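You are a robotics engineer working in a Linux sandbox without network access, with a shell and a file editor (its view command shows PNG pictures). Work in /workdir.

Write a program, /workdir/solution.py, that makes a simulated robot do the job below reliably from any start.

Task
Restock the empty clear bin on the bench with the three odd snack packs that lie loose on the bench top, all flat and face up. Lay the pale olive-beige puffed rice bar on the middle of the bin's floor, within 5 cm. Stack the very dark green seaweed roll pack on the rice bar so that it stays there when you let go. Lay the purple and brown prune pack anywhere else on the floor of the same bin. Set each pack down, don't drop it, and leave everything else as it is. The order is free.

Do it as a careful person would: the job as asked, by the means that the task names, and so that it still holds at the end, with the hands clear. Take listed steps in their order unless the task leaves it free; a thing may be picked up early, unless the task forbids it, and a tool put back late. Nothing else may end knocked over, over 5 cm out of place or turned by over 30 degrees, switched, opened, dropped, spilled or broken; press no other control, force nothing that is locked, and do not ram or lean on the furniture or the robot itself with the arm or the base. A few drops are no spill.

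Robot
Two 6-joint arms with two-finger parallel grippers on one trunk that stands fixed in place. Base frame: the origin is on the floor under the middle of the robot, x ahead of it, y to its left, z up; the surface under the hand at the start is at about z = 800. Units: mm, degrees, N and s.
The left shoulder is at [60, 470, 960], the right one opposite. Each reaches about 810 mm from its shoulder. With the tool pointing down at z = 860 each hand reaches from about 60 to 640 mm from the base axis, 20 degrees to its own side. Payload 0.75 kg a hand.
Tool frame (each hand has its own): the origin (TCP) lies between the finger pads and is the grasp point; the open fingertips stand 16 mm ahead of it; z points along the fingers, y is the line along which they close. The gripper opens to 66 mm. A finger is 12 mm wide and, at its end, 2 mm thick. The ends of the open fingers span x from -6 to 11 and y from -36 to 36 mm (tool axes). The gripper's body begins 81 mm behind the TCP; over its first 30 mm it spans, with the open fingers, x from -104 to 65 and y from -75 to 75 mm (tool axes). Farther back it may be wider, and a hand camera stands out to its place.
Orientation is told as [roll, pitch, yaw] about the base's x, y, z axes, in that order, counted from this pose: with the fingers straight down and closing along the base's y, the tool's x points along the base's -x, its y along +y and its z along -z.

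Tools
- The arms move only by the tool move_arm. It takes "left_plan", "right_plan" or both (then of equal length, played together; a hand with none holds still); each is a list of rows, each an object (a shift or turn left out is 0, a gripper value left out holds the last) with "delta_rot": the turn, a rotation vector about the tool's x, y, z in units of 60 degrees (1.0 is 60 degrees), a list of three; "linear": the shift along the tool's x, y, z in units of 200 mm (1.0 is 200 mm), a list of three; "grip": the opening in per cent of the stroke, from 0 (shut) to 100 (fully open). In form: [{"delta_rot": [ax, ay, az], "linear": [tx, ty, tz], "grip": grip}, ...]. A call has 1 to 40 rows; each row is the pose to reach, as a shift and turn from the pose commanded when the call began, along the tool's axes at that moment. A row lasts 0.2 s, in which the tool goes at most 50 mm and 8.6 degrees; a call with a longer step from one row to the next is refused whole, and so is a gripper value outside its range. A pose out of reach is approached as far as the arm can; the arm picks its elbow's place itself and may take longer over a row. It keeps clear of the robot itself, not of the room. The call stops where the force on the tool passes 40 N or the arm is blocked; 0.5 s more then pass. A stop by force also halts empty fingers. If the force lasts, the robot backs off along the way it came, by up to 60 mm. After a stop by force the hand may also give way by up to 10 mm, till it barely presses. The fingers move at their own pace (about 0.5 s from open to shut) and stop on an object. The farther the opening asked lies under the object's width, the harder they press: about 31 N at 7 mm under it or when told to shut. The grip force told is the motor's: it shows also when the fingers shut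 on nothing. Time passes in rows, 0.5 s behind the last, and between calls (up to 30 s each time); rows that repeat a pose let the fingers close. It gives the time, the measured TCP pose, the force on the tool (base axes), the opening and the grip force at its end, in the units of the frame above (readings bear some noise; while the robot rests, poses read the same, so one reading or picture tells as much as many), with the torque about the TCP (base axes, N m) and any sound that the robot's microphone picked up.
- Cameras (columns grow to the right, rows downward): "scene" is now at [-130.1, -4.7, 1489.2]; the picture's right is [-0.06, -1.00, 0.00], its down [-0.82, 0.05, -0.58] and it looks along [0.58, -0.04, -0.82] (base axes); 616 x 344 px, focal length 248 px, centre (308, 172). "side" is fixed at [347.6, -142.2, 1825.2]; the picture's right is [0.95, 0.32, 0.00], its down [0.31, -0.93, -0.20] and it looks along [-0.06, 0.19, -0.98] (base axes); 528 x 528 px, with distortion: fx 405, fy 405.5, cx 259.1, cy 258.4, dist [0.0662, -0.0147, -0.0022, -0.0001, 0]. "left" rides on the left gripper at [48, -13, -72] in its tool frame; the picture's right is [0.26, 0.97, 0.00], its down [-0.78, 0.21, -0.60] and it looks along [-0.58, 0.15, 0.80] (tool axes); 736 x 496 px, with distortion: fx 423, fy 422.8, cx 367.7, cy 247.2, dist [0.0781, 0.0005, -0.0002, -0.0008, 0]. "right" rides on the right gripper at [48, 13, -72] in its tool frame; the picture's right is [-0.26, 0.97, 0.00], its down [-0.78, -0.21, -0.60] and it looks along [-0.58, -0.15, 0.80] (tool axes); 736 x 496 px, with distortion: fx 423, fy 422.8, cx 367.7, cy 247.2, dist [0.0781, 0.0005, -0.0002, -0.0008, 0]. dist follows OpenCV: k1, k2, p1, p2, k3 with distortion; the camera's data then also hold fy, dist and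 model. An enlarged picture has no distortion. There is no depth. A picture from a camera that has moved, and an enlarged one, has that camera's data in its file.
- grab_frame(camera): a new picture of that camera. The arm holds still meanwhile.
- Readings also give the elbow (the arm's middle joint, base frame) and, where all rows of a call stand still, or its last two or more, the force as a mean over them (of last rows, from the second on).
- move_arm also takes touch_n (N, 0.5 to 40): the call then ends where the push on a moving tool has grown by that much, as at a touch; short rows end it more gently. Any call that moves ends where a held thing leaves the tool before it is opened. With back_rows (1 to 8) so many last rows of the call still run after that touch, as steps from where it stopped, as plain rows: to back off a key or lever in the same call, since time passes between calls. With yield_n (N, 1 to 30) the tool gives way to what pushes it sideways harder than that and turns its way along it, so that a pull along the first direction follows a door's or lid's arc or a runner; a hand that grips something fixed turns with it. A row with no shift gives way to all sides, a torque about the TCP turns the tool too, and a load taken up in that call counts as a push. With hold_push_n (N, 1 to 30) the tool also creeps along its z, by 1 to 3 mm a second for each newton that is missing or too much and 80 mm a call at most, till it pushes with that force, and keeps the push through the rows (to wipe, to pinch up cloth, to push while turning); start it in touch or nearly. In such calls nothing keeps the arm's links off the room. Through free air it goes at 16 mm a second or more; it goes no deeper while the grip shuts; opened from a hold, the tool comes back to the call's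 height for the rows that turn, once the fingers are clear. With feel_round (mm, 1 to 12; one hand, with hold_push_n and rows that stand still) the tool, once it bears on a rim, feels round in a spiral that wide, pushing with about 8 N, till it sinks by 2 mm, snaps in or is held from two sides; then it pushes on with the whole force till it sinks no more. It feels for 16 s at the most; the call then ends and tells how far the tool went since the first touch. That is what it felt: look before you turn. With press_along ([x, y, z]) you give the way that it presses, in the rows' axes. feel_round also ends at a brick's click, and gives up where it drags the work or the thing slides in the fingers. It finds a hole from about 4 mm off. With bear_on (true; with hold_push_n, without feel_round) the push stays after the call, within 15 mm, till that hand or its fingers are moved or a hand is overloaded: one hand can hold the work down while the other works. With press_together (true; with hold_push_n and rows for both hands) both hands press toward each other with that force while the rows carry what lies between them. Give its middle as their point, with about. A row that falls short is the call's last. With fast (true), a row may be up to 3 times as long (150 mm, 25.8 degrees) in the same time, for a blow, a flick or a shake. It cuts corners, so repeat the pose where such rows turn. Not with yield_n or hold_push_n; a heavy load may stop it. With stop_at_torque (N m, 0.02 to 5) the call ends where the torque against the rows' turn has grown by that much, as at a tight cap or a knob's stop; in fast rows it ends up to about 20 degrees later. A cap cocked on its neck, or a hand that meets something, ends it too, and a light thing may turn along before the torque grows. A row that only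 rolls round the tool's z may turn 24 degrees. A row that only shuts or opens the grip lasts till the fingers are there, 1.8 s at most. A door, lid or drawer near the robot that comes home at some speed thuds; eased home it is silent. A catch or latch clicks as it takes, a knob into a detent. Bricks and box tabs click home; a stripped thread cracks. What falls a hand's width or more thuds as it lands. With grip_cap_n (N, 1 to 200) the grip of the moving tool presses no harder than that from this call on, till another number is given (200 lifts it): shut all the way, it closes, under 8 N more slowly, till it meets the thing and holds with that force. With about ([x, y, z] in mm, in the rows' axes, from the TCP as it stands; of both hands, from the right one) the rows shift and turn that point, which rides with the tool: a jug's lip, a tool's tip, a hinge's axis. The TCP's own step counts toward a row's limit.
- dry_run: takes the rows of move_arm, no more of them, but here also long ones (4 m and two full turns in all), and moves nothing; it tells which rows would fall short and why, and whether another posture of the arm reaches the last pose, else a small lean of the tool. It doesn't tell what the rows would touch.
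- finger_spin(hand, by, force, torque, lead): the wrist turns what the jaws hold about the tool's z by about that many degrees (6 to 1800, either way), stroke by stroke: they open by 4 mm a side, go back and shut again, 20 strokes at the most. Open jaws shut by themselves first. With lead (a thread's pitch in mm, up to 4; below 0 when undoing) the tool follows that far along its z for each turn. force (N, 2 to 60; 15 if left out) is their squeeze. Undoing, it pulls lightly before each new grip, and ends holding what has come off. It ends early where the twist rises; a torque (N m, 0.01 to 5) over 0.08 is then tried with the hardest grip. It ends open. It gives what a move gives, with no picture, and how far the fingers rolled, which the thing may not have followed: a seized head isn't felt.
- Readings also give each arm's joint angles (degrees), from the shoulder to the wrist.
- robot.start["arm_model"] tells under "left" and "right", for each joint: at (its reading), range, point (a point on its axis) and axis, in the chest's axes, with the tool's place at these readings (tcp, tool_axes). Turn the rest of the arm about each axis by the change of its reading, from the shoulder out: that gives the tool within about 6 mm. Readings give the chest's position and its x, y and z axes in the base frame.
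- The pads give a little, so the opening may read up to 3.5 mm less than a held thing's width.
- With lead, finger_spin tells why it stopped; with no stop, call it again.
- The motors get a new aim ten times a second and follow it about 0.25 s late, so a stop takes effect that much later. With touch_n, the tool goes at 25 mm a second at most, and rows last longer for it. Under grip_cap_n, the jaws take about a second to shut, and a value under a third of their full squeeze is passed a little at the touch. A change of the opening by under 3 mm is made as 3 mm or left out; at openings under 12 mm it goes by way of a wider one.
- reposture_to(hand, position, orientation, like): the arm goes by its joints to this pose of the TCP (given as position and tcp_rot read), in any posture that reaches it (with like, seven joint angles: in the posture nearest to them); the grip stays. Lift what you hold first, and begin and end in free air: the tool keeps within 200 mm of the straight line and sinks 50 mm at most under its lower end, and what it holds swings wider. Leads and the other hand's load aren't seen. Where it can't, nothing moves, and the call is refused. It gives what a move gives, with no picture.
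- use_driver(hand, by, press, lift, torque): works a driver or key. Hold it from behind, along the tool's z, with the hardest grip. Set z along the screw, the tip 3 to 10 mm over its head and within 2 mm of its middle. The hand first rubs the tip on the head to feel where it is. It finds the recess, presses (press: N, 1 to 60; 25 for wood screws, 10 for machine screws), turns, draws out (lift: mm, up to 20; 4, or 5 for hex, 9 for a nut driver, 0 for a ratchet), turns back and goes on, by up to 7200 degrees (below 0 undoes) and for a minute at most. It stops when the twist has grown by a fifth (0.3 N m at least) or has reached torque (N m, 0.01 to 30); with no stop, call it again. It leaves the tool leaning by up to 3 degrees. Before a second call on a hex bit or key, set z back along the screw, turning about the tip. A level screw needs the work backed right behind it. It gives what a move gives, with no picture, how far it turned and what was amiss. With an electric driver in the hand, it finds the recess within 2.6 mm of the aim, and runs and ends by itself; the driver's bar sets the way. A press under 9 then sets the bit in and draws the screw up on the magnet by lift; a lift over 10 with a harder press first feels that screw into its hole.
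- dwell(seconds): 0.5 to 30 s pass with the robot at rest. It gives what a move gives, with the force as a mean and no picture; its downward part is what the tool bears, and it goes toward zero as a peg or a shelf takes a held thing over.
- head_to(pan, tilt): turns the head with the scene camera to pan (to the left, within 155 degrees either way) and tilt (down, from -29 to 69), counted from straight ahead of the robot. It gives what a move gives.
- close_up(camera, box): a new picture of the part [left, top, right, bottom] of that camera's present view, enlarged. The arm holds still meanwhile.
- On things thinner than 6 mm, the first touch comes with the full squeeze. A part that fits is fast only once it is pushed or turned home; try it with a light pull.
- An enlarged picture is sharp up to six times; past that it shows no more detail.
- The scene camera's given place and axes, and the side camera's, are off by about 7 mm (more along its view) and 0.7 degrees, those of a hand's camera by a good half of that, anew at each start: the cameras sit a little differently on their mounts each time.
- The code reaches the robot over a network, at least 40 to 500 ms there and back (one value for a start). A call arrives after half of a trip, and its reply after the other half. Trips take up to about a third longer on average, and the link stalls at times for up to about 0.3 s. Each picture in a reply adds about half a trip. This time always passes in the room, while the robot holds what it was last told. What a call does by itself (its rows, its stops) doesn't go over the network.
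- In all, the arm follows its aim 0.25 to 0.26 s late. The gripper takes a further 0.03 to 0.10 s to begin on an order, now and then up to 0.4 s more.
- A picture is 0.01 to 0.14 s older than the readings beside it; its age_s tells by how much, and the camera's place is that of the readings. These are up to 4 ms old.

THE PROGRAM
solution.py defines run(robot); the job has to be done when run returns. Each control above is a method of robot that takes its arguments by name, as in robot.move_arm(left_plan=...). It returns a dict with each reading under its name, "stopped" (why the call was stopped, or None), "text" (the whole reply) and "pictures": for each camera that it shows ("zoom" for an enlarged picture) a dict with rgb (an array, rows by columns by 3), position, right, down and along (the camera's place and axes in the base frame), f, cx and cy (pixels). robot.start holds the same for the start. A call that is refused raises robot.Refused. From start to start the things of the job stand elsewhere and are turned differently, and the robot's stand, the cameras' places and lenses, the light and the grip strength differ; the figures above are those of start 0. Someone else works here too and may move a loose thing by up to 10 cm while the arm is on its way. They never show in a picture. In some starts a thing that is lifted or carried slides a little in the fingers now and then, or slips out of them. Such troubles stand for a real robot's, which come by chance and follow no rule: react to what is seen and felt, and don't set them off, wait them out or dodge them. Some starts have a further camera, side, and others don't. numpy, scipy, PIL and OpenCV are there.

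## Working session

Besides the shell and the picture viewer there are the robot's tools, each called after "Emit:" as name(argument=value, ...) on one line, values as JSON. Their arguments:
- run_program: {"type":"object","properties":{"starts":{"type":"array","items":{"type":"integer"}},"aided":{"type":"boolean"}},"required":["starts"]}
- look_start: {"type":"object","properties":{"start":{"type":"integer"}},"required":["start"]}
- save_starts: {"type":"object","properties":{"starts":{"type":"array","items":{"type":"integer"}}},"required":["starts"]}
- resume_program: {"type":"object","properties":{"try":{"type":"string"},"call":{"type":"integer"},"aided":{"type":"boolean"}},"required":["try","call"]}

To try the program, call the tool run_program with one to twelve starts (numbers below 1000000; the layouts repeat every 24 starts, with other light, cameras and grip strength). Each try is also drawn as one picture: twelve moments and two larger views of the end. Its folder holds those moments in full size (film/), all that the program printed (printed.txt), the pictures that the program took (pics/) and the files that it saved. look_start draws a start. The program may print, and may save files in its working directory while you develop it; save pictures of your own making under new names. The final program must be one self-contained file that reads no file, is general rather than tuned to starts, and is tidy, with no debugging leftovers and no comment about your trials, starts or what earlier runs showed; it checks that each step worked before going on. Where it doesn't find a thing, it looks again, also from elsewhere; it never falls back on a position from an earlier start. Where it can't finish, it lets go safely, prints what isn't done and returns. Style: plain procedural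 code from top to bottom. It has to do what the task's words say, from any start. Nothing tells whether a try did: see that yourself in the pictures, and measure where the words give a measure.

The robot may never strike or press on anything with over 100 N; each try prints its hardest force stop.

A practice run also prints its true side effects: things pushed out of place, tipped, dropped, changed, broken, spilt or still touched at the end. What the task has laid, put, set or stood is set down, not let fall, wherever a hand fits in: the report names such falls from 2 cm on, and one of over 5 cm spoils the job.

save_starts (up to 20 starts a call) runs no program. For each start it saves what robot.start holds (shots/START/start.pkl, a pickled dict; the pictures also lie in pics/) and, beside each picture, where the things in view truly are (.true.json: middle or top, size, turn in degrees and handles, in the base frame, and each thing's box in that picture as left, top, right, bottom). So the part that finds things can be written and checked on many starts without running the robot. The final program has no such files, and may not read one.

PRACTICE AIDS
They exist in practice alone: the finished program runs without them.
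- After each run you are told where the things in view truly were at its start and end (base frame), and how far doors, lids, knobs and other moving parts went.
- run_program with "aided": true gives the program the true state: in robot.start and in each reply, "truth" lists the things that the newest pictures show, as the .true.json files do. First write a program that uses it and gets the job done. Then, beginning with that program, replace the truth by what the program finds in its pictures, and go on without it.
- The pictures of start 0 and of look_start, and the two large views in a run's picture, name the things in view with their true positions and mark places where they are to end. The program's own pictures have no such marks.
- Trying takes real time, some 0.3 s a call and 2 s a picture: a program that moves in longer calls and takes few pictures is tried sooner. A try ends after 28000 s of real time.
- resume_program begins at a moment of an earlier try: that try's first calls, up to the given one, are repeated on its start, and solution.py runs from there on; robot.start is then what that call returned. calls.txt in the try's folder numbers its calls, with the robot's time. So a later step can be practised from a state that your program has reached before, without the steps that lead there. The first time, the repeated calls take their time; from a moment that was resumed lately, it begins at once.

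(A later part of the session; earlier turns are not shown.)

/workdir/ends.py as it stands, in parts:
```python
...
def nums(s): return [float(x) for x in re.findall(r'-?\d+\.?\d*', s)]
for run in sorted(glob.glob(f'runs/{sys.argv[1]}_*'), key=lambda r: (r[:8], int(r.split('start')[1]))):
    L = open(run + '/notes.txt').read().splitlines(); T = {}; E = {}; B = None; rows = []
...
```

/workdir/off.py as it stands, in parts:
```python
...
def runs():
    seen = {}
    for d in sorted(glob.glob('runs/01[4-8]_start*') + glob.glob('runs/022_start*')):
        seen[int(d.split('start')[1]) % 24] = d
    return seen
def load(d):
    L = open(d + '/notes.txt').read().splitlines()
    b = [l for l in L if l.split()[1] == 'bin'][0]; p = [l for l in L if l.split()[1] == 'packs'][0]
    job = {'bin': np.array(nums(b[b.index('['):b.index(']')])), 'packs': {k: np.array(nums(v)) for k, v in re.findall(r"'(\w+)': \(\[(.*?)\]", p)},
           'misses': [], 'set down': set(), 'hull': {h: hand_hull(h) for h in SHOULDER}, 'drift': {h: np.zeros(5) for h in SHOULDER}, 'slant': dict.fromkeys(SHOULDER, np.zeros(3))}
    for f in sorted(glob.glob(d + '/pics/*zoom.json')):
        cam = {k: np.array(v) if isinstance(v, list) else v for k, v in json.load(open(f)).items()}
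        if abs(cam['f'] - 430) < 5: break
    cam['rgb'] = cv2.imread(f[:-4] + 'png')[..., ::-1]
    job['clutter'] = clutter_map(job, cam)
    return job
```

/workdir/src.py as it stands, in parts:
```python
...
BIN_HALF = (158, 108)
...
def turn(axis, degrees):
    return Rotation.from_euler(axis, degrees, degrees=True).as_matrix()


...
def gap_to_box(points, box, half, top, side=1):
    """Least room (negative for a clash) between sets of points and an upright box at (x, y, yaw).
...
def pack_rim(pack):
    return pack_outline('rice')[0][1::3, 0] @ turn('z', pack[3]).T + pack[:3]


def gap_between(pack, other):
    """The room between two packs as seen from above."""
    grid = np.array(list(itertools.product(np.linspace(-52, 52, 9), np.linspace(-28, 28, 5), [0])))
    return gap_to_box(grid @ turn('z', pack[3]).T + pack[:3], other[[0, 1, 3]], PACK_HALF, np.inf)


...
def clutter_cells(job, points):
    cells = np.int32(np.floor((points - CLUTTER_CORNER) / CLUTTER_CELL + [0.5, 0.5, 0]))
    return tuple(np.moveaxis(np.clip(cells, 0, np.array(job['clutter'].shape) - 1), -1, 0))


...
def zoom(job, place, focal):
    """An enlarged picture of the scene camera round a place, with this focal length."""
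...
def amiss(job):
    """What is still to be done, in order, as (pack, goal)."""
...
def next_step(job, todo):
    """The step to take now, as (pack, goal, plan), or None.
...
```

View /workdir/my/a.png

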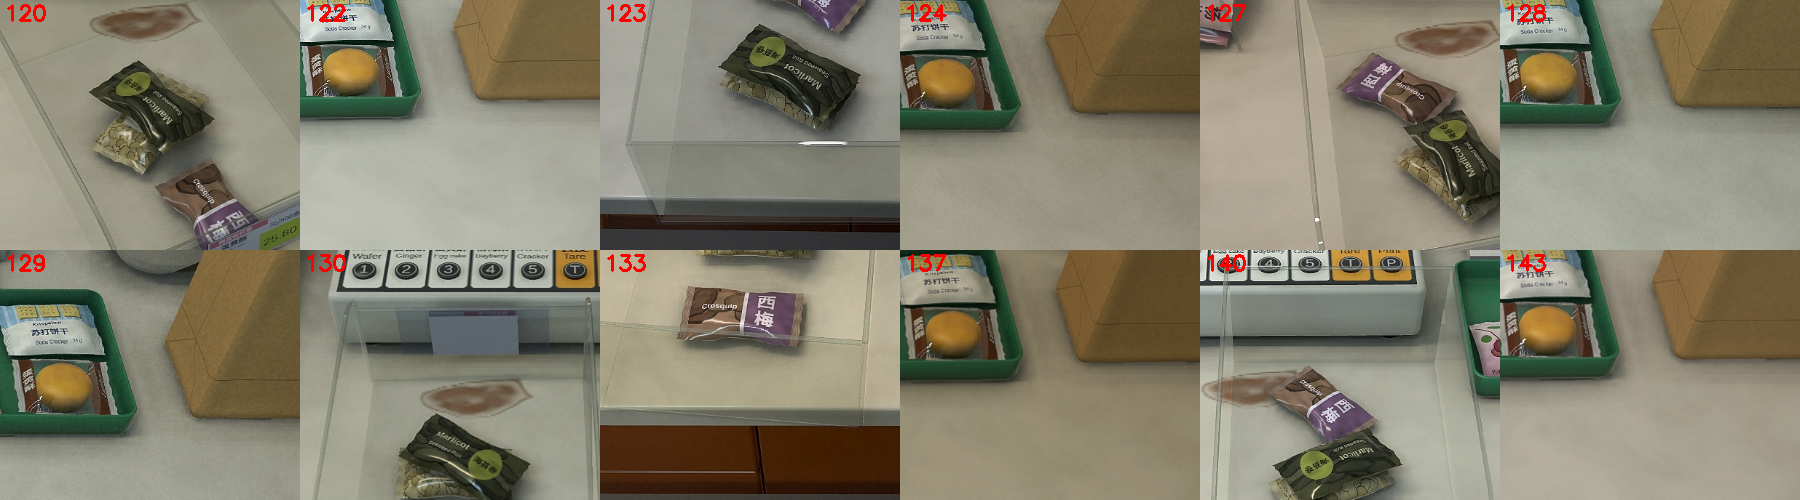

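```bash
cd /workdir; ls runs/025_start127 runs/025_start127/film | grep -v '^n0' | tr '\n' ' '; cat > endpics.py <<'E'
import glob, re, sys, cv2, json, numpy as np
ims=[]
for run in sorted(glob.glob(f'runs/{sys.argv[1]}_*'), key=lambda r:int(r.split('start')[1])):
    for z in sorted(glob.glob(run+'/pics/*zoom.json'))[::-1]:
        if abs(json.load(open(z))['f']-560)<8: break
    im=cv2.imread(z[:-4]+'png'); h,w=im.shape[:2]
    im=cv2.resize(im[h//2-110:h//2+130, w//2-120:w//2+120],(300,300),interpolation=cv2.INTER_CUBIC); cv2.putText(im,run.split('start')[1],(4,20),0,0.7,(0,0,255),2); ims.append(im)
while len(ims)%6: ims.append(0*ims[0])
cv2.imwrite('my/a.png',np.vstack([np.hstack(ims[i:i+6]) for i in range(0,len(ims),6)]))
E
python endpics.py 025; grep -E "plan|STOP|packs|down|drift|at grasp|bin " runs/025_start130/notes.txt | cut -c1-170
```

```text
runs/025_start127: calls.txt film film.png notes.txt pics printed.txt solution.py trace.txt  runs/025_start127/film: 00_0s.png 01_21s.png 02_55s.png 03_80s.png 04_97s.png 05_129s.png 06_183s.png 07_217s.png 08_269s.png 09_332s.png 10_430s.png 11_470s.png 7 bin 1.07 [387. 83. 180.5] #1
7 packs {'seaweed': ([ 337., -134., 811., -82., 11.]), 'prune': ([ 315., -272., 811., -111., 3.]), 'rice': ([261., 320., 814., 164., 3.])} #5
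7 plan rice middle risk 0.07 0.42 0.0 ('left', 10, 180) [-24. -12.] 20 450
40 drift left [ 2.9 -7.7 0.4 0.4 0. ]
50 at grasp [ 3.5 -2.5 1.2 -0.6 0.8 -0.1] [-0.9, 0.8, -0.3]
68 bin 0.96 [385. 83. 180.] #11
80 down [-0.3 1.1 -0.4 0.3 0.4 -0.1] [-3.6, 3.9, 3.9]
93 bin 1.07 [387. 83. 180.] #13
93 packs {'seaweed': ([ 337., -134., 811., -82., 11.]), 'prune': ([ 315., -272., 811., -111., 3.]), 'rice': ([409., 99., 818., 91., 2.])} #17
93 plan prune aside risk 0.12 0.12 0.0 ('right', 10, 180) [ 72. -12.] 20 480
116 drift right [ 4. -11.6 0.7 -10.6 0. ]
129 at grasp [-0.6 1. 1.7 0.3 0.2 -0.1] [-1.0, 1.8, 2.5]
145 bin 0.91 [387. 85. 181.] #23
163 down [ 1.4 1.4 3.8 -0.2 0.4 -0.2] [2.5, 4.8, 5.6]
175 bin 1.01 [380. 79.9 181. ] #25
175 packs {'seaweed': ([ 337., -134., 811., -82., 11.]), 'prune': ([303., 92., 815., -63., 1.]), 'rice': ([404., 97., 818., 91., 2.])} #29
175 plan seaweed stack risk 0.12 0.13 0.01 ('right', 20, 180) [-25. -17.] 30 421
200 drift right [ 8.5 -23.9 0.1 -6.9 0. ]
219 drift right [ 11.9 -9. 4. -11.5 0. ]
234 at grasp [-0.6 -0.7 3.6 0.2 0.1 -0.1] [-7.3, -7.1, 3.6]
257 bin 0.98 [380. 79.9 181. ] #37
257 packs {'prune': ([303., 92., 815., -62., 2.]), 'rice': ([404., 97., 818., 91., 3.])} #40
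264 plan seaweed stack risk 0.04 0.05 0.01 ('right', 20, 180) [-25. -17.] 20 421
282 down [ 0.7 0.4 -0.7 -0. 0.1 -0.4] [6.5, 9.5, 3.9]
293 bin 0.98 [380. 79.9 181. ] #43
293 packs {'seaweed': ([ 402., 87., 837., -120., 8.]), 'prune': ([303., 92., 815., -63., 1.]), 'rice': ([404., 97., 818., 91., 3.])} #49
```

View /workdir/my/a.png

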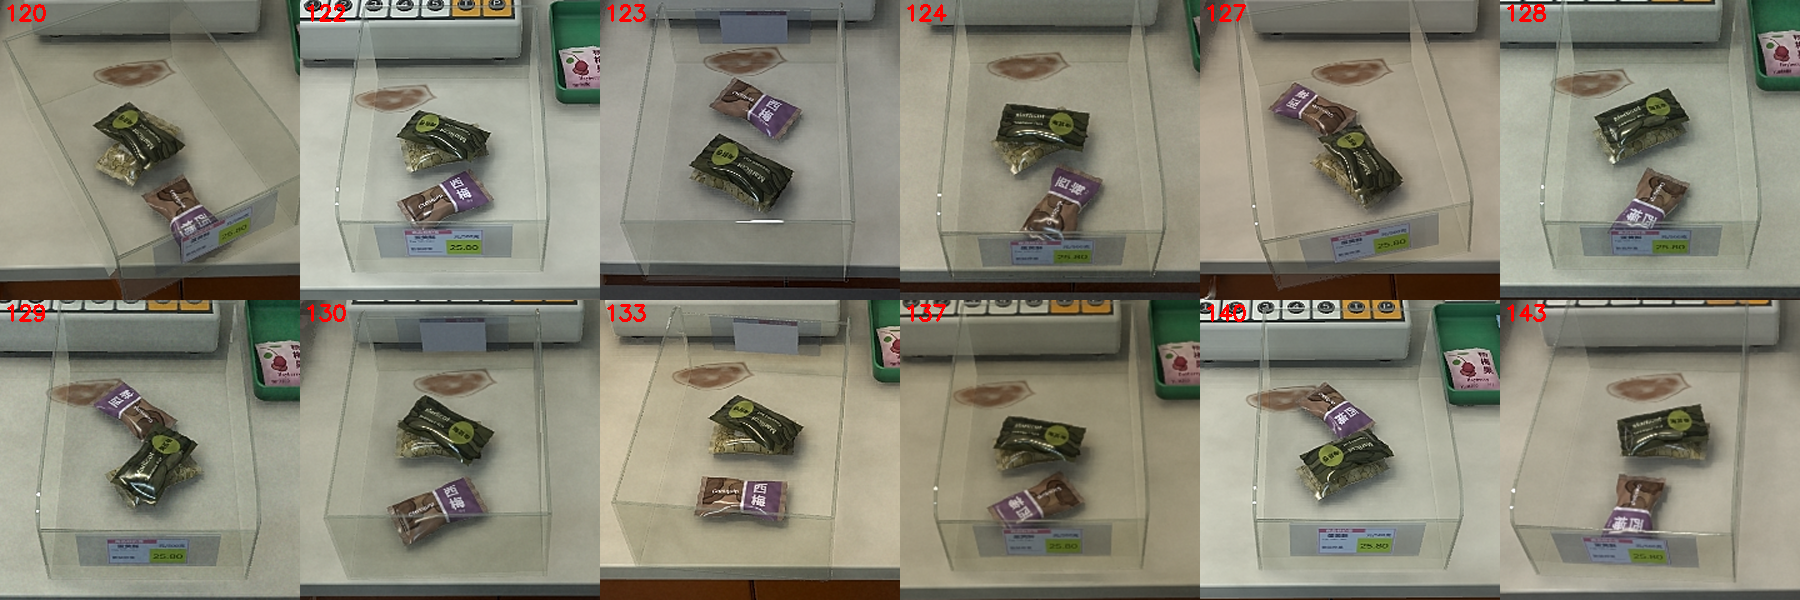

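```bash
cd /workdir; cat > mc.py <<'E'
exec(open('off.py').read())
import sys, copy, pickle
R = runs(); base = {}
def make(seed):
    rng = np.random.default_rng(seed); n = seed % 24
    if n not in base: base[n] = load(R[n])
    job = copy.deepcopy(base[n]); old = job['packs']; job['packs'] = {}
    for name in ('rice', 'seaweed', 'prune'):
        while True:
            side = 1 if name == 'rice' else -1
            if rng.random() < 0.08: side = -side
            p = np.array([rng.uniform(250, 540), job['bin'][1] + side * rng.uniform(140, 400), old[name][2], rng.uniform(-180, 180), 0])
            if abs(p[1]) < 400 and gap_to_box(pack_rim(p), job['bin'], BIN_HALF, np.inf) > 5 and job['bench'][clutter_cells(job, p[:3])[:2]] > 45 and all(gap_between(p, o) > 8 for o in job['packs'].values()): break
        job['packs'][name] = p
    return job
def play(job):
    out = []; worst = 0
    for _ in range(12):
        todo = amiss(job)
        if not todo: return out, worst, 'ok'
        step = next_step(job, todo)
        if not step: return out, 9, 'STUCK ' + str(todo)
        name, goal, p = step; pk = job['packs'][name]; worst = max(worst, p['risk'])
        if p.get('goal') != goal: job['misses'].append(('detour', name))
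        if 'stroke' in p:
            h, l, tu, a, b = p['stroke']; job['misses'].append(('push', name, h, tu)); out.append(f"{name[0]}:push{h[0]}{l} {p['risk']:.2f}")
            pk[:3] += turn('z', pk[3] + tu)[:, 0] * (b - a - 10 * np.sign(b - a))
        else:
            out.append(f"{name[0]}:{p['goal'][:3]}{p['pick'][1][0]}{p['pick'][2]}>{p['lean']} {p['risk']:.2f}")
            job['packs'][name] = np.r_[p['spot'], p['yaw'] - p['pick'][3], 0]; job['set down'].add(name)
    return out, worst, 'LOOP'
if __name__ == '__main__':
    for seed in (range(int(sys.argv[1]), int(sys.argv[2])) if sys.argv[1] != '-' else map(int, sys.argv[2:])):
        job = make(seed); gaps = [round(float(gap_to_box(pack_rim(p), job['bin'], BIN_HALF, np.inf))) for p in job['packs'].values()]
        out, worst, res = play(job)
        print(seed, res, f'{worst:.2f}', gaps, ' '.join(out), flush=True)
E
OMP_NUM_THREADS=1 nohup python mc.py 0 120 > my/mc0.txt 2>&1 &
sleep 1; echo started
```

```text
started
```

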